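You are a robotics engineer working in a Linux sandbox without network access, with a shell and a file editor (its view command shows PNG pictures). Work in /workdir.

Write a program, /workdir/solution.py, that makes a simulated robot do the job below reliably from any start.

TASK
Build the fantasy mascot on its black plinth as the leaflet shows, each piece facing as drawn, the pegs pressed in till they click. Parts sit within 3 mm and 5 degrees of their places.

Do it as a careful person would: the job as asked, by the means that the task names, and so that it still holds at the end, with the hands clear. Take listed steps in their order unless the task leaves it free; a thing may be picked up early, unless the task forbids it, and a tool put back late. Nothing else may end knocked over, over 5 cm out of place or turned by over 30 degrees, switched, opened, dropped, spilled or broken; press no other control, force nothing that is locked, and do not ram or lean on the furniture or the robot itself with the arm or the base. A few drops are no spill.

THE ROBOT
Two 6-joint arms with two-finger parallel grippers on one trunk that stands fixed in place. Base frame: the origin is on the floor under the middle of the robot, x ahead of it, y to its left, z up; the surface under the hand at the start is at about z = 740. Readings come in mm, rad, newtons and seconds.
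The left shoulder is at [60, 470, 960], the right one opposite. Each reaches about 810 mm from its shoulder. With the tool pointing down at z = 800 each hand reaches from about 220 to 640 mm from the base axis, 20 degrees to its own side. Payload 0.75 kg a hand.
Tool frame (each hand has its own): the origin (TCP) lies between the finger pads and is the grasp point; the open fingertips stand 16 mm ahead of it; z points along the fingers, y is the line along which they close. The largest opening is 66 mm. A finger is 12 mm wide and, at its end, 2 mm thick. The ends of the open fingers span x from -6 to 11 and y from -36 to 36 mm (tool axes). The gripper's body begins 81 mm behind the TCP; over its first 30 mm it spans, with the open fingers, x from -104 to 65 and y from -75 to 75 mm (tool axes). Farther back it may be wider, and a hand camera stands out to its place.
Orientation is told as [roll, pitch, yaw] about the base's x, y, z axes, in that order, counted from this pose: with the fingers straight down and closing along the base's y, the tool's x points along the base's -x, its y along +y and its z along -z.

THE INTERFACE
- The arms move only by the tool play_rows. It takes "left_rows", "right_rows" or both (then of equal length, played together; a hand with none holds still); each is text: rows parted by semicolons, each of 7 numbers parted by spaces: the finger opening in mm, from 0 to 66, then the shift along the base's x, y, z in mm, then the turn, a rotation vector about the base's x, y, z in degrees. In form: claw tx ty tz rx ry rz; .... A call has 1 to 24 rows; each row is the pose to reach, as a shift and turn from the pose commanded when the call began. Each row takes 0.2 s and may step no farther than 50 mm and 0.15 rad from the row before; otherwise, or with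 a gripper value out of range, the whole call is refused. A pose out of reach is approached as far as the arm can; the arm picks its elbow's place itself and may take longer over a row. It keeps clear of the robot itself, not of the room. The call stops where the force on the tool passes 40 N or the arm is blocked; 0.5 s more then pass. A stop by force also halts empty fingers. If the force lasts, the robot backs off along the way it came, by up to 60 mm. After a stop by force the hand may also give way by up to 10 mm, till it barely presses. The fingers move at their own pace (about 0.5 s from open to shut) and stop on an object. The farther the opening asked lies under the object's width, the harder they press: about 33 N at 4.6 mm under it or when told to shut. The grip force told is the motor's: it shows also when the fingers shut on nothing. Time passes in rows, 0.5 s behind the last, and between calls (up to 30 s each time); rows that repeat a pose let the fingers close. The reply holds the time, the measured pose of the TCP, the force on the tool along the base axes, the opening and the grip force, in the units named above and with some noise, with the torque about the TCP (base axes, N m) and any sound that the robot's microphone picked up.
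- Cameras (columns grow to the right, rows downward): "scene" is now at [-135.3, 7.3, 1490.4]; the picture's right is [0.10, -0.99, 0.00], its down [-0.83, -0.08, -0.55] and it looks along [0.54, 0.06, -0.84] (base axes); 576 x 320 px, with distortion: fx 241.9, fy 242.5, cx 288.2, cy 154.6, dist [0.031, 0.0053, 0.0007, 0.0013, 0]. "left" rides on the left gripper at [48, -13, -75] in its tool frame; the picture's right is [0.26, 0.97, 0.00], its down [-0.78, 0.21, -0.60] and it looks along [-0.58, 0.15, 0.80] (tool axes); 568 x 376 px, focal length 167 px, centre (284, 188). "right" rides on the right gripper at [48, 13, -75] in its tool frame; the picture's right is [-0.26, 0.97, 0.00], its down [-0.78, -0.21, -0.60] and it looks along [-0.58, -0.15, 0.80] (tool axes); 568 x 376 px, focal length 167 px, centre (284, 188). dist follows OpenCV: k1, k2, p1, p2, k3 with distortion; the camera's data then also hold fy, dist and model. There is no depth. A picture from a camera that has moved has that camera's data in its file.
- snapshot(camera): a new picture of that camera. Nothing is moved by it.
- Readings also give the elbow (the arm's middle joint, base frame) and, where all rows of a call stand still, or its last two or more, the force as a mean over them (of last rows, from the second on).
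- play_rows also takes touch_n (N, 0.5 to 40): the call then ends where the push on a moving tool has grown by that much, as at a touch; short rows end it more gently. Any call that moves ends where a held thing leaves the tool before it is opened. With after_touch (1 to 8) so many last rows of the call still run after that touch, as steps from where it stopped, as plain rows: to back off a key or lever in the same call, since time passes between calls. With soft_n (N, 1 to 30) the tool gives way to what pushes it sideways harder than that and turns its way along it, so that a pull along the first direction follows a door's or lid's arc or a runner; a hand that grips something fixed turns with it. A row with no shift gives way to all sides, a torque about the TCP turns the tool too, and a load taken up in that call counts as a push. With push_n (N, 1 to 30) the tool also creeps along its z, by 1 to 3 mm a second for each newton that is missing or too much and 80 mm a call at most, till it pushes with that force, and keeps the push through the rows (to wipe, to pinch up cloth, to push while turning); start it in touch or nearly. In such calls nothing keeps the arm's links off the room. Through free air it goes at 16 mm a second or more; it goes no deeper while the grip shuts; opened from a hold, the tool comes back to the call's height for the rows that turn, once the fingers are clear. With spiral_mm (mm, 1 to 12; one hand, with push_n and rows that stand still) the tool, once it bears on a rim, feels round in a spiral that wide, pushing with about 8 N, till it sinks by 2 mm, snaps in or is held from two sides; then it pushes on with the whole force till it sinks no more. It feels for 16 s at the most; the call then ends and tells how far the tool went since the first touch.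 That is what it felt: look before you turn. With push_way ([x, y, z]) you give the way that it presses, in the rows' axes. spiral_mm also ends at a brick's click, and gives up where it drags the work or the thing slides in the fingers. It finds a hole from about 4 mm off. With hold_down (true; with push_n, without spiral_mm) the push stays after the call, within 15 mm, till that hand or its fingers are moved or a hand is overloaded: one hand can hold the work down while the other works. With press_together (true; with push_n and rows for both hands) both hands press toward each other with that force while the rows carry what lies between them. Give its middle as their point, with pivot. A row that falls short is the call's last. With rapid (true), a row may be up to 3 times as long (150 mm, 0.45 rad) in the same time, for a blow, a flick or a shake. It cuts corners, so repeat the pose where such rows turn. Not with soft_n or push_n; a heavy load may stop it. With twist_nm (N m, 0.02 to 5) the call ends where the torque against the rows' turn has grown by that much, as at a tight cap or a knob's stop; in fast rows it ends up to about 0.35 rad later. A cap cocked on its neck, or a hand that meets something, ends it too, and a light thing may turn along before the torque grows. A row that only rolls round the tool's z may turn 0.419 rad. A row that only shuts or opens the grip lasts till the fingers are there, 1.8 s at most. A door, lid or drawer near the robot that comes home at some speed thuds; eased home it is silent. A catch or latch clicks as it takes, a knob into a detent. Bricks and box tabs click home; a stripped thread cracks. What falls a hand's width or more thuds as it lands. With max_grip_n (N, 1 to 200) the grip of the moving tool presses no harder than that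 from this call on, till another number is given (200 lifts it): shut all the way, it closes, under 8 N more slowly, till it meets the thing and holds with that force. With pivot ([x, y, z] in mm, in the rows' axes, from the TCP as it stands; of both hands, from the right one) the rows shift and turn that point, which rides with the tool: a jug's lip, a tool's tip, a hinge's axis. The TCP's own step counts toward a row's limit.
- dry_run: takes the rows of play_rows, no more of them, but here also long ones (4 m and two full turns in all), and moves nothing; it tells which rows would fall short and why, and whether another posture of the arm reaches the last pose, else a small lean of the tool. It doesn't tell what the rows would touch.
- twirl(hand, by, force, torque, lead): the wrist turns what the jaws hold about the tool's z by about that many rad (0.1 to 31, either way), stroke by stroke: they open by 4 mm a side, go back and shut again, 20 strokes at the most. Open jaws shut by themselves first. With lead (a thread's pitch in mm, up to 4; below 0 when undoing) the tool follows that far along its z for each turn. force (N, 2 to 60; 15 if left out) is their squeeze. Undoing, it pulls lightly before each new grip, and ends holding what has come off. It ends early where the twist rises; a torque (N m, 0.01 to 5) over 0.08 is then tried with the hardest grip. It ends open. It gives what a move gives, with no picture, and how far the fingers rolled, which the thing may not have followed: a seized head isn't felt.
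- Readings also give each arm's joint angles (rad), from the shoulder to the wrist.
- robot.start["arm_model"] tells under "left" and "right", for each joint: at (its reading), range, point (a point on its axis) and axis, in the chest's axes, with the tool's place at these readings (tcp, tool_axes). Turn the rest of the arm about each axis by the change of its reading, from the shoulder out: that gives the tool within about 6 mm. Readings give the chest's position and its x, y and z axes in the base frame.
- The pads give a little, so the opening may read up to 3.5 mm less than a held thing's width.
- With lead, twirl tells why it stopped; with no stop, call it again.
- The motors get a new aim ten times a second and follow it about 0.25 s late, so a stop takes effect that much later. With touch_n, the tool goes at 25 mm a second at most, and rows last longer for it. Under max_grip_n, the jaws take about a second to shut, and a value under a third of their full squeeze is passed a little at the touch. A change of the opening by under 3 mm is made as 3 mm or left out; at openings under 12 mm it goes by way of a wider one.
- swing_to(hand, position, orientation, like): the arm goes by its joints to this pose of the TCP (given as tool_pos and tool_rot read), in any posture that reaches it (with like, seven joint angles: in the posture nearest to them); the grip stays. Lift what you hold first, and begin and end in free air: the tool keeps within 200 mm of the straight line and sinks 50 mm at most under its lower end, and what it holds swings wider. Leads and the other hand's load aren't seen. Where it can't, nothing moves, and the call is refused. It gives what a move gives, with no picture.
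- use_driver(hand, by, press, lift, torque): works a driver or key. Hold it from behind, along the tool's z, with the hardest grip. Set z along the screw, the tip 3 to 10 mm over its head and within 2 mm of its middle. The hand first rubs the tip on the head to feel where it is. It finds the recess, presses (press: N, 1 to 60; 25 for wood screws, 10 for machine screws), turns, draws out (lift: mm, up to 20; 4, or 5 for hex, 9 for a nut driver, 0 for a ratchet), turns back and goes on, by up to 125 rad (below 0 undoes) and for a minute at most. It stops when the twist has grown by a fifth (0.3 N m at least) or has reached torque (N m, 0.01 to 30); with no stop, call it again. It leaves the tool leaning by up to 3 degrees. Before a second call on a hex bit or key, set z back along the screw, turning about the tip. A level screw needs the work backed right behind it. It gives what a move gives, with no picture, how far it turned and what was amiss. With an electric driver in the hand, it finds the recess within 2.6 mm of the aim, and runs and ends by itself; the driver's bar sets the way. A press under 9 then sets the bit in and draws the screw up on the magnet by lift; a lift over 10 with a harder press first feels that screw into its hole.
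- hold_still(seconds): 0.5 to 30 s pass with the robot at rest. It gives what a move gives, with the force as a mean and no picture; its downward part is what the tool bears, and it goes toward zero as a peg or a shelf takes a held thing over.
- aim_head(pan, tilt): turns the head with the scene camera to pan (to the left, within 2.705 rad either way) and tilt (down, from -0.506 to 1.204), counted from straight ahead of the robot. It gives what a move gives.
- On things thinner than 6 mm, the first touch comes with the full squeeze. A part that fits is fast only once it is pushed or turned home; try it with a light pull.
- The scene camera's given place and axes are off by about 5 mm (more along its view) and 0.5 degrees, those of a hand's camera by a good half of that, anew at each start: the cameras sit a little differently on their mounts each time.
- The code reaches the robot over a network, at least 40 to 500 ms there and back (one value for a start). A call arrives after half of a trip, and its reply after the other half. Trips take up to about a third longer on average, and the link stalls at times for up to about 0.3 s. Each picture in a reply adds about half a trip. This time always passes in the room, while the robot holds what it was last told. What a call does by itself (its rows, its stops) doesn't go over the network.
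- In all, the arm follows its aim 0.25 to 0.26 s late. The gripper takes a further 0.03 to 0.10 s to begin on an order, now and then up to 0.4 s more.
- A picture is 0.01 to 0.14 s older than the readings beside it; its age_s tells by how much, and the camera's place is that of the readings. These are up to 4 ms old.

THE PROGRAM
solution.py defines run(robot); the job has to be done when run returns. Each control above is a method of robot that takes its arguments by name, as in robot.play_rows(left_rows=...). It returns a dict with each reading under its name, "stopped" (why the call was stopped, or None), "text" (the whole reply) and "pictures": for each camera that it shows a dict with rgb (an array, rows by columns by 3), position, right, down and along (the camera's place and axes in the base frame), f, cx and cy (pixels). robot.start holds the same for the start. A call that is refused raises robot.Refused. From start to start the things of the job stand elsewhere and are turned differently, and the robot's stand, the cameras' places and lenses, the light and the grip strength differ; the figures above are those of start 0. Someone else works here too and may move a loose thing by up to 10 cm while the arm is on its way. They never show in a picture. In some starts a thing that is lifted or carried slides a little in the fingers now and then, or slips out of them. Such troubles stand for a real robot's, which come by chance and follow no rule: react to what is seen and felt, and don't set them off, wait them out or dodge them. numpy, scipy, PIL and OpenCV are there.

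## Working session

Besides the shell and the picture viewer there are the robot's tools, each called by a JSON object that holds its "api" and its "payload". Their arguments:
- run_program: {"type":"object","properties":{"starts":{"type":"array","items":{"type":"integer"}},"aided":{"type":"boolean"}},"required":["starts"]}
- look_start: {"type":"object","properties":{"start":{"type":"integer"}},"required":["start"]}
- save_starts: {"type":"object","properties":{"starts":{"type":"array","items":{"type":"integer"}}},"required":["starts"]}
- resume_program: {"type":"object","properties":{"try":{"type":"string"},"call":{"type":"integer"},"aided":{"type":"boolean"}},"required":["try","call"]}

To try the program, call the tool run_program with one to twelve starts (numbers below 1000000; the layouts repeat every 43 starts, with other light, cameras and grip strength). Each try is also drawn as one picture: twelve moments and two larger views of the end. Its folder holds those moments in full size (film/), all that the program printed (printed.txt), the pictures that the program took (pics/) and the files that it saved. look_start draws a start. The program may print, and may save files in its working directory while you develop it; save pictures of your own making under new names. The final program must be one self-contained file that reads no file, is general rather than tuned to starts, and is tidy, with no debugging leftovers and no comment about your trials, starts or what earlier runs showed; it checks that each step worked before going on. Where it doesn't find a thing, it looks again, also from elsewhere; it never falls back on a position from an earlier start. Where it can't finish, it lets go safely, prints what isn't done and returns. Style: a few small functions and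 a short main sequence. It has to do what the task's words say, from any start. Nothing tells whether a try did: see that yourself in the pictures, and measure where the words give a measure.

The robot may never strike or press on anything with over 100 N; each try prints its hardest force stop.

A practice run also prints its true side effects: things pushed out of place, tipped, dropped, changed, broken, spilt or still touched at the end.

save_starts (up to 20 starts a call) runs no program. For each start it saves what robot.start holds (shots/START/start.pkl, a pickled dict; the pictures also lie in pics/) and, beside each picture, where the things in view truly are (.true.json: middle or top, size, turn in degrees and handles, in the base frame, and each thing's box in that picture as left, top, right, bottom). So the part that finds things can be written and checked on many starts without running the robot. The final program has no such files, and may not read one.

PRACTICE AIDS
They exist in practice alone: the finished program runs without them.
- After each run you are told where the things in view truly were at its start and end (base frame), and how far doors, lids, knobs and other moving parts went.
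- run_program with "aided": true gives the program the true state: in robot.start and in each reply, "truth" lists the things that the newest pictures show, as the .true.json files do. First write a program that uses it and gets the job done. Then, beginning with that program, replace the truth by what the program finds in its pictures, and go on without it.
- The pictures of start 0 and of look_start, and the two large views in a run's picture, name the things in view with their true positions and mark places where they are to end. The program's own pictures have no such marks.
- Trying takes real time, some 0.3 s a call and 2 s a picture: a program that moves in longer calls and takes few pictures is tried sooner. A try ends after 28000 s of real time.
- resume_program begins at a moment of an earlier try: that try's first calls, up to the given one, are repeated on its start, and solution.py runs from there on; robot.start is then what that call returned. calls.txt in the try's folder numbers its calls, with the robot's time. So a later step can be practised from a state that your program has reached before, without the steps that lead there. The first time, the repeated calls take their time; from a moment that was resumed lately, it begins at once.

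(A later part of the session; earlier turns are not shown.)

```bash
cd /workdir && cat src/k_move.py src/l_survey.py
```

```text
# ---------------------------------------------------------------- keeping clear


class Trouble(Exception):
    """A step did not work out."""


class Stopped(Trouble):
    """A move was cut short."""


def placed(T, balls):
    """Balls (x, y, z, radius) carried by poses."""
    centres = apply(T, balls[..., :3])
    return np.concatenate([centres, np.broadcast_to(balls[..., 3:], centres.shape[:-1] + (1,))], -1)


def padded_hand(opening):
    """The hand's balls with a margin that grows away from the fingertips."""
    balls = hand_balls(opening)
    balls[..., 3] += .035 * np.clip(10 - balls[..., 2], 0, 130)
    return balls


def forearm_balls(side, q):
    points = chain(side, q)[1]
    share = np.linspace(.15, 1, 6)[:, None]
    centres = points[..., 3:4, :] * (1 - share) + points[..., 2:3, :] * share
    return np.concatenate([centres, np.full_like(centres[..., :1], 38)], -1)


def trunk_gap(arm, q):
    """How far a hand stays, by its readings, from the zone that the robot keeps free round its cart and its arms' feet."""
    rail = np.c_[box((-18, 18), (-75, 75), (-80, -110)), np.full(8, 6)]
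    x, y, z, radius = np.moveaxis(placed(chain(arm.side, q - arm.offset)[0], np.r_[PALM, rail, [[0, 0, 0, 20]]]), -1, 0)
    sides = np.array([[x - 175, z - 833], [np.hypot(x - 14, np.abs(y) - 470) - 147, z - 889]])
    return (np.hypot(*np.maximum(sides, 0).swapaxes(0, 1)).min(0) - radius).min(-1)


@lru_cache
def piece_balls(kind):
    points = cloud(kind, 3.)[0]
    points = points[np.unique(np.floor(points / (12 if kind == 'body' else 6)), axis=0, return_index=True)[1]]
    return np.c_[points, np.ones(len(points))]


def ball_skins(balls):
    skins = []
    for *centre, radius in balls:
        k = np.arange(int(min(8 + 4 * radius, 120))) + .5
        z = 1 - 2 * k / len(k)
        skins.append(centre + radius * np.c_[np.sqrt(1 - z * z) * np.cos(2.4 * k), np.sqrt(1 - z * z) * np.sin(2.4 * k), z])
    return np.vstack(skins)


class Obstacles:
    """The room as it is now, less some things, with some arms in it and with things that are yet to come."""

    def __init__(self, world, without=(), arms=(), coming=()):
        points = [thing.points() for thing in [*world.things[1:], *coming] if thing not in without]
        for arm in arms:
            points += [ball_skins(np.r_[placed(arm.tool, hand_balls(arm.claw if arm.load is None else arm.opening)),
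                                        forearm_balls(arm.side, arm.q)])]
        self.tree = cKDTree(np.vstack(points + [world.clutter, np.zeros(3)]), balanced_tree=False)
        self.solids = world.blocks() + [planes_of(leaflet_corners(world.leaflet))]

    def gaps(self, balls, limit, table=TABLE):
        """The least clearance of each set of balls, counted up to a limit."""
        centres, radii = balls[..., :3], balls[..., 3]
        gaps = centres[..., 2] - table
        for planes in self.solids:
            gaps = np.minimum(gaps, (centres @ planes[:, :3].T + planes[:, 3]).max(-1))
        for chosen in (radii < 6, (radii >= 6) & (radii < 20), radii >= 20):
            if chosen.any():
                near = self.tree.query(centres[chosen], distance_upper_bound=radii[chosen].max() + limit)[0]
                gaps[chosen] = np.minimum(gaps[chosen], near)
        return np.minimum((gaps - radii).min(-1), limit)

    def room(self, arm, q, limit=25):
        """The clearance of an arm and its load at joint angles."""
        T = chain(arm.side, q)[0]
        balls = padded_hand(arm.claw) if arm.load is None else np.r_[
            padded_hand(arm.opening), placed(arm.grip, piece_balls(arm.load.kind))]
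        gaps = self.gaps(np.concatenate([placed(T, balls), forearm_balls(arm.side, q)], -2), limit)
        return np.minimum(gaps, 4 * trunk_gap(arm, q))


def effort(q, other):
    """About how many rows a move between joint angles takes."""
    return norm((q - other) * [11, 11, 9, 5, 5, 5])


def route(obstacles, arm, goal):
    """A free way in joint space: straight, over the top, or by a random detour. None if there is none."""
    start, rise = arm.q, np.array([0, -1., 0, 0, 0, 0])
    ends = obstacles.room(arm, np.array([start, goal]))
    ways = [[start, start + a * rise, goal + b * rise, goal] for a, b in product((0, .1, .22, .4, .7), repeat=2)]
    for _ in range(150):
        a, b = RANDOM.normal(size=(2, 6)) * [.2, .2, .2, .5, .4, .5] * RANDOM.uniform(.2, 1.3)
        ways.append([start, np.clip(start + a + .15 * rise, LOWEST, HIGHEST),
                     np.clip(goal + b + .15 * rise, LOWEST, HIGHEST), goal])
    for way in sorted(np.array(ways), key=lambda way: effort(way[1:], way[:-1]).sum()):
        for pace in (1.5, .25):
            steps = row_steps(arm.side, way, pace)
            tips = chain(arm.side, np.r_[[start], steps])[0][:, :3, 3]
            gone = np.cumsum(norm(np.diff(tips, axis=0)))
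            needed = np.minimum(20, np.minimum(ends[0] + .2 * gone, ends[1] + .2 * (gone[-1] - gone)) - 4)
            if (obstacles.room(arm, steps) < needed).any():
                break
        else:
            return way


# ---------------------------------------------------------------- steering the soft arms

STIFFNESS = np.array([85., 285, 255, 60, 90, 15])


def lead(side, q, motion):
    """By how much the aims must lead the joints to make up for sag and for friction against a motion."""
    T, points, axes = chain(side, q)
    elbow, wrist = points[..., 2, :], points[..., 3, :]
    masses = (1, 7.8, .8 * elbow + .2 * points[..., 0, :]), (2, 7.4, .4 * elbow + .6 * wrist), (
        5, 8.8, wrist + 110 * T[..., :3, 2] - 8 * T[..., :3, 0])
    load = sum(force / 1000 * (np.cross(middle[..., None, :] - points, -UP) * axes).sum(-1) * (np.arange(6) <= last)
               for last, force, middle in masses)
    band = np.array([2.7, 4, 7.7, 4.3, 3.5, 3.5]) + np.array([0, 1.25, 0, 0, 0, 0]) * np.abs(load)
    return (band * np.tanh(motion / .002) - np.array([0, 2.35, 2.2, 9, 2, 0]) * load) / 1000


def resting_aim(arm, q):
    return q - arm.offset + lead(arm.side, q, 0)


def aims_along(arm, way, pace=1.):
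    """The rows' aims that take an arm along a way of true joint angles."""
    dense = [np.linspace(a, b, 6)[1:] for a, b in zip(way, way[1:])]
    motion = np.repeat(np.diff(way, axis=0), 5, axis=0)
    dense = np.vstack(dense)
    aims = dense - arm.offset + lead(arm.side, dense, motion) + arm.trim
    return row_steps(arm.side, np.r_[[arm.aim], aims], pace)


def follow(ways, pace=1., still=False, **options):
    """Moves arms along their ways. With still, the aims end where friction holds the joints best."""
    aims = {arm: aims_along(arm, way, pace) for arm, way in ways.items()}
    if still:
        for arm, way in ways.items():
            middle = resting_aim(arm, way[-1]) + arm.trim
            aims[arm] = np.r_[aims[arm], [aims[arm][-1]] * 2, [middle]]
    reply = play(aims, rest=0 if still else 1, **options)
    for arm, way in ways.items(): note_move(arm, way, still)  # DEV
    if cut_short(reply):
        say('CUT', [line for line in reply['text'].split('\n') if 'row' in line])  # DEV
        for arm in ways:
            arm.resync()
        raise Stopped('the arm was stopped')
    return reply


def straight(arm, *poses):
    """The way on which the tool goes from pose to pose in straight lines."""
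    way, here = [arm.q], arm.tool
    for T in poses:
        count = int(norm(T[:3, 3] - here[:3, 3]) / 15) + 1
        step = step_of(inv(here) @ T)
        way += list(joints_for(arm.side, here @ step_pose(np.linspace(0, 1, count + 1)[1:, None] * step)))
        here = T
    if slack(np.array(way[1:])).min() < -.12 or np.abs(np.diff(way, axis=0)).max() > .6:
        raise Trouble('a pose is out of reach')
    return np.array(way)


def glide(arm, *poses, pace=.5, still=False, **options):
    return follow({arm: straight(arm, *poses)}, pace, still, **options)


def home(arm):
    return joints_for(arm.side, pose(spin(1, -.5) @ DOWN, [330, 480 * arm.side, 1010]))


def arm_balls(arm, q):
    return np.concatenate([placed(chain(arm.side, q)[0], hand_balls(66.)), forearm_balls(arm.side, q)], -2)


def between(balls, others):
    return (cdist(balls[:, :3], others[:, :3]) - balls[:, 3:] - others[:, 3]).min()


def make_room(world, arm, *postures):
    """Sends the other arm home if it is near where an arm has to go."""
    other = arm.other
    if min(between(arm_balls(arm, q), arm_balls(other, other.q)) for q in postures) < 70:
        travel(world, other, home(other))


def free_way(world, arm, goal):
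    """A free way to joint angles; the other arm makes room if it has to."""
    way = route(Obstacles(world, [arm.load], [arm.other]), arm, goal)
    if way is None and effort(arm.other.q, home(arm.other)) > 1:
        aside = route(Obstacles(world, [arm.other.load], [arm]), arm.other, home(arm.other))
        if aside is not None:
            follow({arm.other: aside})
            way = route(Obstacles(world, [arm.load], [arm.other]), arm, goal)
    if way is None:
        raise Trouble('there is no free way')
    return way


def travel(world, arm, goal, still=False):
    """Takes an arm to joint angles, more slowly after a stop."""
    arm.trim = np.zeros(6)
    try:
        follow({arm: free_way(world, arm, goal)}, still=still)
    except Stopped:
        follow({arm: free_way(world, arm, goal)}, .4, still)
    if arm.astray:
        arm.resync()


def viewpoints(obstacles, arm, target, distances, lowest=.5, count=1500, room=18):
    """Free joint angles at which the camera has a point in the clear part of its picture, and the lines of sight."""
    bearing, height = RANDOM.uniform([-np.pi, np.sin(lowest)], [np.pi, 1], (count, 2)).T
    R = spin(2, bearing) @ spin(1, np.arccos(height)) @ DOWN @ spin(2, RANDOM.uniform(-np.pi, np.pi, count))
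    sight = R @ unit(np.array([-.1, .05 * arm.side, 1]))
    eye = target - sight * RANDOM.uniform(*distances, (count, 1))
    q = joints_for(arm.side, pose(R, eye - R @ arm.lens[:3, 3]))
    keep = np.flatnonzero(slack(q) > .05)
    keep = keep[obstacles.room(arm, q[keep], room + 1) > room]
    return q[keep], sight[keep]


def look_at(world, arms, target, distances, sights=()):
    """A picture of a point by the arm that gets there most easily, from another side than the given lines of sight."""
    options = []
    for arm in arms:
        q, sight = viewpoints(Obstacles(world, [arm.load]), arm, target, distances, .75)
        costs = effort(q, arm.q) + 4 * sight[:, 2] + sum(30 * np.maximum(.6 - norm(sight - old), 0) for old in sights)
        options += [(costs[i] + 3 * np.abs(q[i, 0]), arm, q[i]) for i in np.argsort(costs)[:3]]
    for _, arm, q in sorted(options, key=lambda option: option[0]):
        with suppress(Trouble):
            make_room(world, arm, q)
            travel(world, arm, q)
            return snapshot(world, arm.name)
# ---------------------------------------------------------------- getting to know the room


def overview(world):
    """Finds the plinth and the leaflet with the head's camera."""
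    for arm in world.arms:
        arm.resync()
    follow({arm: np.array([arm.q, home(arm)]) for arm in world.arms})
    for pan, tilt in ((0, .75), (.15, .85), (-.15, .65)):
        world.robot.aim_head(pan=pan, tilt=tilt)
        view = snapshot(world, 'scene')
        (plinth, plinth_score), (leaflet, leaflet_score) = find_plinth(view), find_leaflet(view)
        if min(plinth_score, leaflet_score) > .7:
            world.things, world.leaflet = [Thing('plinth', plinth)], leaflet
            return
    raise Trouble('the plinth or the leaflet is not to be seen')


def calibrate_arms(world):
    """Each hand looks at the plinth from postures that differ as much as they can."""
    sightings = []
    for arm in world.arms:
        visited = [arm.q]
        for _ in range(12):
            count = sum(s.view.arm is arm for s in sightings)
            if count == 7:
                break
            q, _ = viewpoints(Obstacles(world), arm, world.plinth.T[:3, 3], (230, 330) if count < 2 else (200, 300), .8)
            T = chain(arm.side, q)[0]
            q = q[(placed(T, hand_balls(66.))[..., 2].min(1) > 885) & (np.abs(q[:, [3, 5]]).max(1) < 2.2)]
            news = np.min([norm((q - old) * [3, 3, 3, 1, 1.5, .6]) for old in visited], 0)
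            visited.append(q[np.argmax(news - .08 * effort(q, arm.q))])
            travel(world, arm, visited[-1])
            view = snapshot(world, arm.name)
            known = world.plinth.T
            world.plinth.T = find_plinth(view, known)[0]
            found = sighting(view, world.plinth, (7, 7, 7, 7, 3.5, 3.5, 1, 1))
            world.plinth.T = known
            if found:
                sightings.append(found)
                errors = calibrate(world, sightings)
        else:
            raise Trouble('the %s hand could not be calibrated' % arm.name)
        travel(world, arm, home(arm))
    say('calibration', errors.round(1), [(arm.offset, arm.mount) for arm in world.arms], world.plinth.T)  # DEV
    return sightings


def sweep(world):
    """Pictures of the whole table: each hand scans its half, first across and then outward."""
    stations = [(430, y, .25, -np.pi / 2) for y in (580, 490, 400, 310, 220, 130)]
    stations += [(x, y, (x - 220) / 520, 0) for x, y in ((500, 170), (430, 150), (360, 150), (290, 150),
                                                        (290, 420), (370, 420), (450, 420), (520, 420))]
    views = []
    for x, y, tilt, roll in stations:
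        ways = {}
        for arm in world.arms:
            obstacles = Obstacles(world, [arm.load])
            R = spin(1, -tilt) @ DOWN @ spin(2, roll * arm.side)
            q = joints_for(arm.side, pose(R, [[x - .3 * up, y * arm.side, 910 + up] for up in (0, 40, 80, 130)]))
            q = q[slack(q) > 0]
            q = q[obstacles.room(arm, q) > 20]
            way = route(obstacles, arm, q[0]) if len(q) else None
            if way is not None:
                ways[arm] = way
        if ways:
            with suppress(Stopped):
                follow(ways)
            views += [snapshot(world, arm.name) for arm in ways]
    return views
```

```bash
cd /workdir && cat src/m_search.py src/n_grasp.py src/o_plan.py
```

```text
# ---------------------------------------------------------------- finding the pieces

PAINTS = ('purple', 'pink', 'yellow', 'orange', 'teal', 'green', 'red', 'blue')
STOCK = {'front leg': 2, 'hind leg': 2, 'spine': 5}
# Ground colour, size of its patch and kinds, in the order of the search.
SORTS = (('teal', 30, ['body']), ('green', 18, ['head']), ('pink', 18, ['left wing', 'right wing']),
         ('yellow', 14, ['neck']), ('orange', 14, ['hind leg']), ('pink', 14, ['tail']), ('purple', 14, ['front leg']),
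         ('orange', 10, ['flame']), ('yellow', 8, ['spine']), ('blue', 10, ['left ear', 'right ear']),
         ('red', 10, ['left horn', 'right horn']))


def lacking(world, kind):
    return STOCK.get(kind, 1) - sum(thing.kind == kind for thing in world.things)


def tint(colours):
    """Colours without their brightness."""
    colours = np.asarray(colours, np.float32)
    return colours / (colours.sum(-1, keepdims=True) + 20)


class Mask:
    """What a view shows of coloured things that are not yet accounted for."""

    def __init__(self, view):
        world = view.world
        self.view, self.front = view, view.front(world.things)
        self.open = self.front.copy()
        for thing in world.things[1:]:
            self.account_for(thing)
        painted = [box((-98, 60), (-33, 33), [0])]
        eye = apply(inv(world.plinth.T), view.C[:3, 3])
        painted += [box([np.sign(eye[0]) * 105], (-57, 57), (2, -24))] * int(abs(eye[0]) > 105)
        painted += [box((-107, 107), [np.sign(eye[1]) * 55], (2, -24))] * int(abs(eye[1]) > 55)
        for corners in [apply(world.plinth.T, area) for area in painted] + [leaflet_corners(world.leaflet)]:
            view.fill(self.open, corners, 0)
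        image = view.level(1)
        mask = vivid(blur(image, .6))
        self.paint = shrink(grow(mask, 5), 5)
        self.paint[mask > 0] = norm(tint(image[mask > 0])[:, None] - tint([COLOUR[p] for p in PAINTS])).argmin(1) + 2

    def account_for(self, thing):
        depth = np.full_like(self.front, 1e4)
        self.view.cover(depth, thing)
        self.open[depth < 1e4] = 0
        np.minimum(self.front, depth, out=self.front)

    def shows(self, points):
        """Which points lie in the open, and the paint that shows there: 0 for none, 1 for a dull one."""
        uv, depth = self.view.project(points)
        h, w = self.open.shape
        u, v = np.moveaxis(np.clip(uv.round(), 0, [w - 1, h - 1]).astype(int), -1, 0)
        return (depth > 30) & (u % (w - 1) > 0) & (v % (h - 1) > 0) & (self.open[v, u] > depth - 3), self.paint[v, u]

    def maps(self):
        """The distance from the patches with its slope, and their tints."""
        patches, mask = np.minimum(self.paint, 1), (self.paint > 1).astype(np.float32)
        outside, inside = (cv2.distanceTransform(m, cv2.DIST_L2, 3) for m in (1 - patches, patches))
        gap = blur(outside - inside + patches - .5, .8)
        tints = tint(blur(self.view.level(1) * mask[..., None], 2) / (blur(mask, 2)[..., None] + .01))
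        return np.dstack([gap, *np.gradient(gap)[::-1]]).astype(np.float32), tints


def paint_shares(masks, points):
    """For points in the room, how well the views agree that they are coloured, and on which paint."""
    hits = np.zeros((len(points), len(PAINTS) + 2), np.float32)
    for mask in masks:
        rays = mask.view.C[:3, 3] - points
        i = np.flatnonzero(norm(rays) < np.minimum(420, 2 * rays[:, 2]))
        seen, paint = mask.shows(points[i])
        hits[i[seen], paint[seen]] += 1
    looks = hits.sum(1) + .3
    return (looks > 2) * (1 - (hits[:, 0] + .3) / looks), hits[:, 2:] / looks[:, None]


def find_clutter(world, masks):
    """Points that are coloured in nearly all views and that have support."""
    points, grid = [], table_grid(3., TABLE)
    heights = np.min([(grid @ planes[:, :3].T + planes[:, 3]).max(-1) for planes in world.blocks()], 0)
    support, decks = heights > 5, heights < 5
    for z in range(745, 860, 7):
        grid[..., 2] = z
        tested = support | decks if DECK < z < DECK + 15 else support & (~decks | (z > DECK))
        solid = np.zeros(grid.shape[:2], np.uint8)
        solid[tested] = paint_shares(masks, grid[tested])[0] > .6
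        points.append(grid[solid > 0])
        support = support if z < 750 else grow(solid, 7) > 0
    return np.vstack(points)


def densest(points, shares, size):
    """The middle of the strongest patch of about a size among weighted points, and its strength."""
    if not shares.any():
        return None, 0
    picks = points[RANDOM.choice(len(points), 150, p=shares / shares.sum())]
    for _ in range(3):
        pull = np.exp(-cdist(picks, points[shares > 0], 'sqeuclidean') / (2 * size ** 2)) * shares[shares > 0]
        picks = pull @ points[shares > 0] / (pull.sum(1, keepdims=True) + 1e-9)
    return picks[pull.sum(1).argmax()], pull.sum(1).max()


@lru_cache
def sketch(kind):
    """A few rings of points round a piece's middle, their normals and their mean tints."""
    part = part_of(kind)
    grid = skin(part, np.linspace(0, 1, 28)[:, None], np.linspace(0, part['repeats'], 25)[None] - part['repeats'] / 48)
    points, normals = (a.reshape(27, 24, 3)[[0, 3, 6, 9, 13, 17, 20, 23, 26], ::2].reshape(-1, 3) for a in facets(grid))
    fine, _, colours = cloud(kind, 1.5)
    near = cKDTree(fine).query(points, 40)[1]
    coloured = vivid(colours[None])[0][near][..., None]
    tints = tint((colours[near] * coloured).sum(1) / (coloured.sum(1) + .01))
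    return (points - middle_of(kind)).astype(np.float32), unit(normals).astype(np.float32), tints


@lru_cache
def hull_of(kind):
    points = cloud(kind, 4.)[0] - middle_of(kind)
    return points[ConvexHull(points).vertices]


@lru_cache
def rest_attitudes(kind):
    """Orientations in which a piece can lie or stand."""
    faces = ConvexHull(hull_of(kind)).equations
    ups = [UP]
    for down in faces[np.argsort(-faces[:, 3]), :3]:
        if len(ups) < 6 and max(np.array(ups) @ -down) < .8:
            ups.append(-down)
    lying = [Rotation.align_vectors([UP], [up])[0].as_matrix() for up in ups]
    return (spin(2, np.arange(16) * np.pi / 8)[:, None] @ np.array(lying)).reshape(-1, 3, 3)


def trace(kind, masks, maps, R, p, level):
    """How badly poses of a piece's middle match the coloured patches, and steps toward a better match."""
    points, normals, tints = sketch(kind)
    arms, normals = (a @ np.swapaxes(R, 1, 2).astype(np.float32) for a in (points, normals))
    costs, rows = 0, []
    for mask, (gaps, colours) in zip(masks, maps):
        C = mask.view.C.astype(np.float32)
        rays = arms + (p - C[:3, 3])[:, None].astype(np.float32)
        X = rays @ C[:3, :3]
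        facing = ((rays * normals).sum(2) < 0).reshape(-1, 9, 12)
        rim = (facing & ~(np.roll(facing, 1, 2) & np.roll(facing, -1, 2))).reshape(X.shape[:2])
        depth = np.maximum(X[..., 2:], 5)
        uv = (X[..., :2] / depth * mask.view.f + mask.view.centre - .5).astype(np.float32)
        gap, front, colour = (cv2.remap(a, uv, None, cv2.INTER_LINEAR) for a in (gaps, mask.open, colours))
        seen, slope, gap = front > X[..., 2] - 3, gap[..., 1:], gap[..., 0] * depth[..., 0] / mask.view.f
        gap = np.where(gap > 0, gap, np.minimum(gap + .7, 0) * rim)
        off = np.minimum(((colour - tints) ** 2).sum(2) * 120, 6) * facing.reshape(gap.shape)
        costs += np.where(seen, np.clip(gap, -4, 7) ** 2 + off, 6).mean(1) / len(masks)
        slope = np.dstack([slope, -(slope * X[..., :2] / depth).sum(2)]) @ C[:3, :3].T
        trust = seen * (rim | (gap > 0)) / np.sqrt(1 + (gap / np.where(gap > 0, 6, 3)) ** 2)
        rows.append(np.dstack([slope, np.cross(arms, slope), gap]) * trust[..., None])
    rows = np.concatenate(rows, 1).astype(np.float32)
    H = np.swapaxes(rows, 1, 2) @ rows
    damping = weight(.5, 1 / length_of(kind)) + np.diag([0, 0, 0, 1e9, 1e9, 0]) * level
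    return costs, -np.linalg.solve(H[:, :6, :6] + damping, H[:, :6, 6:])[..., 0]


def guesses(kind, masks, maps, place, level):
    """Poses of a piece near a place that match the patches; with level, only poses of rest."""
    R = rest_attitudes(kind) if level else np.r_[rest_attitudes(kind), Rotation.random(70, RANDOM).as_matrix()]
    p = place + RANDOM.normal(size=(len(R), 3)) * length_of(kind) * .04
    for breadth in (100, 100, 50, 30, 20, 12, 4) if level else (170, 170, 100, 70, 50, 40, 30, 25, 20, 8):
        lowest = p[:, 2] + (R[:, 2] @ hull_of(kind).T).min(1)
        p[:, 2] += np.clip(lowest, TABLE - 2, DECK + 2) - lowest
        costs, steps = trace(kind, masks, maps, R, p, level)
        order, best = np.argsort(costs), []
        while len(order) and len(best) < breadth:
            best.append(order[0])
            order = order[(R[order] * R[order[0]]).sum((1, 2)) < 1 + 2 * np.cos(.35)]
        R, p = turn(1.3 * steps[best, 3:]) @ R[best], p[best] + 1.3 * steps[best, :3]
    return pose(R, p - R @ middle_of(kind))[costs[best] < min(1.5 * costs.min() + 1.5, 8)]


def best_views(masks, place, count):
    """The masks that show a place best: unhidden, near and from different sides; and how near each one is worth."""
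    around = place + box((-20, 0, 20), (-20, 0, 20), (4, 14))
    rays = place - np.array([mask.view.C[:3, 3] for mask in masks])
    worth = np.array([mask.shows(around)[0].mean() ** 2 for mask in masks]) / norm(rays)
    chosen = {}
    while len(chosen) < count and worth.max() > 4e-4:
        chosen[masks[worth.argmax()]] = 1 / worth.max()
        worth = worth * np.minimum(norm(unit(rays) - unit(rays[worth.argmax()])) * 2.5, 1)
    return chosen


def stands_out(thing, masks):
    """Whether a piece rests on something and covers patches that nothing else accounts for."""
    points = apply(thing.T, sketch(thing.kind)[0] * .85 + middle_of(thing.kind))
    shares = [np.mean(np.logical_and(*mask.shows(points))) for mask in masks]
    thing.shares = np.round(shares, 2)  # DEV
    return TABLE - 6 < thing.points(4.)[:, 2].min() < DECK + 5 and max(shares) > .6


def twin(thing):
    """The mirrored kind of piece, lying as nearly as it can like this one."""
    side, name = thing.kind.split()
    flat = np.linalg.svd(sketch(thing.kind)[0], full_matrices=False)[2][2]
    mirror = pose(np.eye(3) - 2 * np.outer(flat, flat), 2 * flat * (flat @ middle_of(thing.kind)))
    return Thing(('left ' if side == 'right' else 'right ') + name, thing.T @ mirror @ np.diag([1, -1, 1, 1]))


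def identify(kinds, masks, place):
    """The piece of one of these kinds that best explains the patch at a place; None if none does."""
    views, fronts, maps = zip(*[(mask.view, mask.front, mask.maps()) for mask in masks])
    things = [Thing(kind, T) for kind in kinds for level in (True, False)
              for T in guesses(kind, masks, maps, place, level)]
    grain = 1 + length_of(kinds[0]) / 80
    for grains, kept in (([1.2] * 3, 3), ([1.2, 1, .8], 1), ([1.2, 1.2, 1, 1, .8, .8], 1)):
        misfits = np.array([fit([[thing]], views, [(10, .3)], grain * np.array(grains), (1.8, .006), fronts).misfit[0]
                            + (not stands_out(thing, masks)) for thing in things])
        say('   ', place.round(), [(things[i].kind, round(float(misfits[i]), 2)) for i in np.argsort(misfits)[:3]]) if kept == 1 else 0  # DEV
        things = [things[i] for i in np.argsort(misfits)[:kept] if misfits[i] < min(.85, misfits.min() + .25)]
        if len(things) == 1 and len(kinds) == 2 and len(grains) == 3:
            things.append(twin(things[0]))
    return things[0] if things and misfits.min() < .4 else None


def look_closely(world, masks, place, size, count=3):
    """Takes pictures of a place till there are enough near ones, and returns the best masks of it."""
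    near = 125 + 2.5 * size
    for _ in range(count):
        good = [mask for mask, worth in best_views(masks, place, count).items() if worth < 1.25 * near]
        if len(good) < count and world.robot:
            sights = [unit(place - mask.view.C[:3, 3]) for mask in good]
            view = look_at(world, world.arms, place, (near - 25, near), sights)
            masks += [Mask(view)] if view else []
    return list(best_views(masks, place, 4))


def take_stock(world, views):
    """Finds the pieces that the world lacks, the large ones first."""
    masks = [Mask(view) for view in views]
    world.clutter = find_clutter(world, masks)
    for paint, size, kinds in 2 * SORTS:
        tried = [np.zeros(3)]
        while any(lacking(world, kind) for kind in kinds) and len(tried) < 4 + STOCK.get(kinds[0], len(kinds)):
            solid, shares = paint_shares(masks, world.clutter)
            world.clutter, shares = world.clutter[solid > .5], shares[solid > .5, PAINTS.index(paint)]
            place, strength = densest(world.clutter, shares * (cdist(world.clutter, tried).min(1) > 1.5 * size), size)
            if strength < 2:
                break
            tried.append(place)
            chosen = look_closely(world, masks, place, size)
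            say(paint, round(strength, 1), np.round(list(best_views(masks, place, 4).values())))  # DEV
            thing = chosen and identify([kind for kind in kinds if lacking(world, kind)], chosen, place)
            if thing:
                world.things.append(thing)
                world.clutter = world.clutter[cKDTree(thing.points()).query(world.clutter)[0] > 6]
                for mask in masks:
                    mask.account_for(thing)
# ---------------------------------------------------------------- ways to hold a piece

PAD_MIDDLE = 4.


class Grasps(namedtuple('Grasps', 'G width passage wedge cost')):
    """Poses of the tool in a piece's frame, the widths held, the widths that the fingers pass,
    how much the width grows if the fingers slide down, and their drawbacks."""

    def take(self, chosen):
        return Grasps(*(field[chosen] for field in self))

    def plus(self, cost):
        return self._replace(cost=self.cost + cost).take(np.isfinite(cost))

    def varied(self, count):
        """The best grasps, no two of them alike."""
        marks = np.c_[self.G[:, :3, 3] / 7, self.G[:, :3, :3].reshape(-1, 9) / .45]
        order, chosen = np.argsort(self.cost), []
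        while len(order) and len(chosen) < count:
            chosen.append(order[0])
            order = order[norm(marks[order] - marks[order[0]]) > 1]
        return self.take(np.array(chosen, int))


def stations(kind):
    """Frames along a piece and its pegs: z runs along it, y is a line for the fingers to close on."""
    part = part_of(kind)
    rings = skin(part, np.linspace(0, 1, 200)[:, None], np.arange(4) * part['repeats'] / 4)
    line, wide = rings[:, ::2].mean(1), max(rings[100, :2] - rings[100, 2:], key=norm)
    length = np.r_[0, np.cumsum(norm(np.diff(line, axis=0)))]
    frames = []
    for i in np.searchsorted(length, np.arange(4, length[-1] - 4, 3 + length[-1] / 25)):
        along = unit(line[i + 1] - line[i - 1])
        for z in [along] + [UP] * int(.5 < along[2] < .97):
            y = unit(np.cross(z, wide))
            frames += list(pose(np.c_[np.cross(y, z), y, z] @ spin(2, np.arange(12) * np.pi / 12), line[i]))
    for x, y, root, tip, _ in part.get('pegs', ()):
        frames += [pose(spin(2, k * np.pi / 2), [x, y, z]) for k in range(2) for z in np.linspace(root, tip, 9)[4:7]]
    return frames


def pad_spots(margin):
    """Points (x, how far it lies back, z) of a finger's inner face, with a margin round it."""
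    z = np.minimum(np.r_[20, 14, 12, 10, 8, 6, 4, 1, -2, -6:-60:-5], 16 + margin)
    x0, x1, back, _ = finger_section(z)
    return np.vstack([np.c_[x0 - margin + (x1 - x0 + 2 * margin) * k, back, z] for k in np.linspace(0, 1, 7)])


def relief(points, cell, places):
    """How far points stand out along +y and along -y at places (x, z)."""
    size = int(240 / cell)
    u, v = np.clip(points[:, ::2] / cell + size / 2 + .5, 0, size - 1).astype(int).T
    maps = np.full((2, size * size), -9, np.float32)
    for side, image in zip((1, -1), maps):
        np.maximum.at(image, v * size + u, side * points[:, 1].astype(np.float32))
    places = (places / cell + size / 2).astype(np.float32)
    return np.array([cv2.remap(image.reshape(size, size), places, None, cv2.INTER_LINEAR) for image in maps])


@lru_cache
def grasps_of(kind):
    """All grasps in which the pads meet a piece squarely."""
    step = 2. if length_of(kind) > 150 else 1.
    angles, depths = np.array(list(product(np.arange(24) * np.pi / 12, (13, 10.5, 7, 2)))).T
    tools = pose(spin(1, angles)) @ pose(p=np.c_[-PAD_MIDDLE + 0 * depths, 0 * depths, -depths])
    spots = np.array([pad_spots(margin) for margin in (0, 2.5, -2.5, 0)])
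    places, found = apply(tools, spots.reshape(-1, 3))[..., ::2], []
    for frame in stations(kind):
        slid = places - np.outer(np.repeat([0, 0, 0, 5], spots.shape[1]), frame[2, :3:2])
        heights = relief(apply(inv(frame), cloud(kind, step)[0]), 1.3 * step, slid).reshape(2, len(tools), 4, -1)
        pad = heights[:, :, 0] - spots[0, :, 1]
        reach, outer, inner, below = np.moveaxis((heights - spots[..., 1]).max(3), 2, 0)
        shares = np.maximum(pad - reach[..., None] + .4, 0)
        touch = shares @ spots[0] / shares.sum(2, keepdims=True)
        width, middle = reach.sum(0), (reach[0] - reach[1]) / 2
        passage = 2 * np.maximum(heights[0, :, :2].max((1, 2)) - middle, heights[1, :, :2].max((1, 2)) + middle)
        cost = (np.maximum(outer - reach, 0) ** 2).sum(0) + (np.maximum(width - inner.sum(0), 0) / .7) ** 2
        cost += (norm(touch[0] - touch[1]) / (2 + width / 8)) ** 2 + (np.maximum(8 - width, 0) / 3) ** 2
        cost += (np.maximum(np.abs(touch[..., 2].mean(0) - 3) - 4, 0) / 7) ** 2
        wedge = (below.sum(0) - width) / 5
        G = frame @ tools @ pose(p=np.outer(middle, [0, 1, 0]))
        found.append([a[(cost < 3) & (passage < 62)] for a in (G, width, passage, wedge, cost)])
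    grasps = join(*found)
    tips = apply(inv(grasps.G), hull_of(kind)[::3] + middle_of(kind))
    grasps = grasps.take(~((tips[..., 2] < -60) & (np.abs(tips[..., 0]) < 70)).any(1))
    flipped = grasps._replace(G=grasps.G @ pose(spin(2, np.pi), [2 * PAD_MIDDLE, 0, 0]))
    return join(grasps, flipped)
# ---------------------------------------------------------------- planning the way of a piece

BACK, RISE, HAND_OVER = 42., 30., 2.5
PLAYS = np.array([8., 5.5, 3.])
Seat = namedtuple('Seat', 'kind host place')
# The leaflet's steps: each piece with the one that it sits on, and its place on that.
SEATS = [Seat(*row) for row in (
    *[(kind, 'plinth', (x, y, 0)) for kind, x in (('front leg', -44), ('hind leg', 42)) for y in (-17, 17)],
    ('body', 'plinth', (.5, 0, 87.1)),
    *[('spine', 'body', (-30.5 + 19 * k, 0, z)) for k, z in enumerate((31.7, 34.6, 36.9, 37, 33.4))],
    ('tail', 'body', (66, 0, 27.2)), ('flame', 'tail', (23.9, 0, 64.7)),
    ('neck', 'body', (-58, 0, 28.2)), ('head', 'neck', (-28.1, 0, 58.6)),
    ('left horn', 'head', (5.5, -10, 21)), ('right horn', 'head', (5.5, 10, 21)),
    ('left ear', 'head', (29.3, -12, 21.7)), ('right ear', 'head', (29.3, 12, 21.7)),
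    ('left wing', 'body', (-20.4, -17, 29.9)), ('right wing', 'body', (-20.4, 17, 29.9)))]
# Where a piece's joint lies in its own frame, if not at the origin.
JOINTS = {'body': (0, 0, -28.6), 'head': (16.4, 0, -18.8)}
CLICKS = {'body': 4}
# Where the fingertips may press on top of a piece.
SPOTS = {'body': [(-44, 0), (42, 0)], 'head': [(16.4, 0)]}


def host_of(world, seat):
    return next(thing for thing in world.things if thing.kind == seat.host)


def goal_of(world, seat):
    return host_of(world, seat).T @ shift(*seat.place)


def short_of(value, plenty, least, scale):
    """The drawback of a value that is less than plenty; infinite under the least."""
    return np.where(value >= least, (np.maximum(plenty - value, 0) / scale) ** 2, np.inf)


def strain(arm, grasps, T, floor=TABLE):
    """The drawback of the postures in which an arm comes to a piece at T, holds it and raises it."""
    tools = T @ grasps.G
    q = joints_for(arm.side, np.array([tools, tools @ shift(z=-BACK), shift(z=RISE) @ tools]))
    tips = tools[:, 2] @ [PAD_MIDDLE, 0, 16, 1] - np.abs(tools[:, 2, :2] * np.c_[6 + 0 * grasps.width, grasps.passage / 2 + 6]).sum(1)
    return short_of(slack(q).min(0), .25, 0, .15) + short_of(tips - floor, 1.5, -3, 1.5)


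def crowding(obstacles, arm, grasps, T, floor=None):
    """The drawback of the lack of room round a hand at a piece, and the best opening to come or go with.

    At a piece that lies on a floor, the fingers want more play and may brush the neighbours.
    """
    care, least, floor = (1, -3.5, floor) if floor else (.3, 0, TABLE)
    tools = T @ grasps.G
    lane = tools @ pose(p=np.outer([0, -12, -BACK], UP))[:, None]
    openings = np.clip(grasps.passage + 2 * PLAYS[:, None], 12, 66)
    shut = obstacles.gaps(placed(pose(p=np.outer([0, RISE / 2], UP))[:, None] @ tools, padded_hand(grasps.width)), 5, floor - 7)
    gaps = np.array([obstacles.gaps(placed(lane, padded_hand(opening)), 5, floor - 7).min(0) for opening in openings])
    costs = short_of(np.minimum(gaps, shut.min(0)), 5, least, 2.8) + care * short_of(openings - grasps.passage, 16, 0, 9)
    q = joints_for(arm.side, lane[::2])
    rest = np.minimum(obstacles.gaps(forearm_balls(arm.side, q), 25), 4 * trunk_gap(arm, q)).min(0)
    return costs.min(0) + short_of(rest, 25, 5, 20), openings[costs.argmin(0), np.arange(len(tools))]


def leverage(kind, grasps):
    """The drawback of pressing a piece in from beside its joint, from far above it, or where the fingers slide."""
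    lever = apply(grasps.G, np.array([PAD_MIDDLE, 0, 8])) - JOINTS.get(kind, 0)
    return (norm(lever[:, :2]) / (35 if kind == 'body' else 12)) ** 2 + (lever[:, 2] / 70) ** 2 + (
        np.clip(.15 - grasps.wedge, 0, .4) / .2) ** 2


def seatable(obstacles, arm, kind, grasps, goal, count):
    """Those grasps in which an arm can seat a piece, with the drawbacks of that added."""
    grasps = grasps.plus(strain(arm, grasps, goal) + leverage(kind, grasps)).varied(count)
    return grasps.plus(crowding(obstacles, arm, grasps, goal)[0]) if len(grasps.cost) else grasps


def clash(givers, takers):
    """For each pair of grasps, the drawback of both hands holding the piece at once."""
    def fingers(grasps):
        spans = [placed(grasps.G, hand_balls(opening)) for opening in (grasps.width, grasps.passage + 10)]
        return np.concatenate([spans[0], spans[1][:, :-len(PALM)]], 1).astype(np.float32)
    facing = givers.G[:, :3, 2] @ takers.G[:, :3, 2].T
    gaps, others = np.full(facing.shape, -1.), fingers(takers)
    for i, balls in enumerate(fingers(givers)):
        chosen = others[facing[i] < .5]
        between = cdist(chosen.reshape(-1, 4)[:, :3], balls[:, :3]) - balls[:, 3]
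        gaps[i, facing[i] < .5] = (between.min(1).reshape(chosen.shape[:2]) - chosen[..., 3]).min(1)
    return short_of(gaps, 6, 1, 3.5) + short_of(-facing, 0, -.5, .5)


def takers(obstacles, arm, kind, goal, hand_overs):
    """The grasps with which an arm may take over a piece, with the drawbacks of all that follows."""
    grasps = grasps_of(kind)
    found = seatable(obstacles, arm, kind, grasps, goal, 250).varied(40)
    if hand_overs > 1:
        found = join(found, passed_on(grasps.varied(150), takers(obstacles, arm.other, kind, goal, 1)).varied(40))
    return found.plus(np.full(len(found.cost), HAND_OVER))


def passed_on(grasps, following):
    return grasps.plus((clash(grasps, following) + following.cost).min(1, initial=np.inf))


def join(*lists):
    return Grasps(*(np.concatenate(fields) for fields in zip(*lists)))


def floor_of(thing):
    """The table's height at a piece."""
    low = thing.points()[:, 2].min()
    return low if low < TABLE + 3 else TABLE


def unlike(grasps, tried):
    """The grasps with a drawback for being like ones that were tried."""
    return grasps.plus(sum(np.exp(-norm(grasps.G[:, :3, 3] - G[:3, 3]) ** 2 / 200 - norm(grasps.G[:, :3, 2] - G[:3, 2]) ** 2)
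                           * 3 * (grasps.G[:, :3, 1] @ G[:3, 1]) ** 2 for G in tried) + 0 * grasps.cost)


def plan_picks(world, thing, goal, tried=()):
    """Ways to pick a piece up, each as its drawback, the arm and the grasp."""
    obstacles, floor, plans = Obstacles(world, [thing]), floor_of(thing), []
    for hand_overs, arm in product((0, 1, 2), world.arms):
        if min([plan[0] for plan in plans], default=np.inf) < hand_overs * HAND_OVER + 1.5:
            break
        grasps = unlike(grasps_of(thing.kind), tried)
        grasps = grasps.plus(strain(arm, grasps, thing.T, floor))
        if hand_overs == 0:
            grasps = seatable(obstacles, arm, thing.kind, grasps, goal, 200)
        grasps = grasps.varied(200)
        if len(grasps.cost):
            grasps = grasps.plus(crowding(obstacles, arm, grasps, thing.T, floor)[0]).varied(30)
        if hand_overs and len(grasps.cost):
            grasps = passed_on(grasps, takers(obstacles, arm.other, thing.kind, goal, hand_overs))
        plans += [(grasps.cost[i], arm, grasps.take([i]), hand_overs) for i in np.argsort(grasps.cost)[:4]]
    return sorted(plans, key=lambda plan: plan[0])
```

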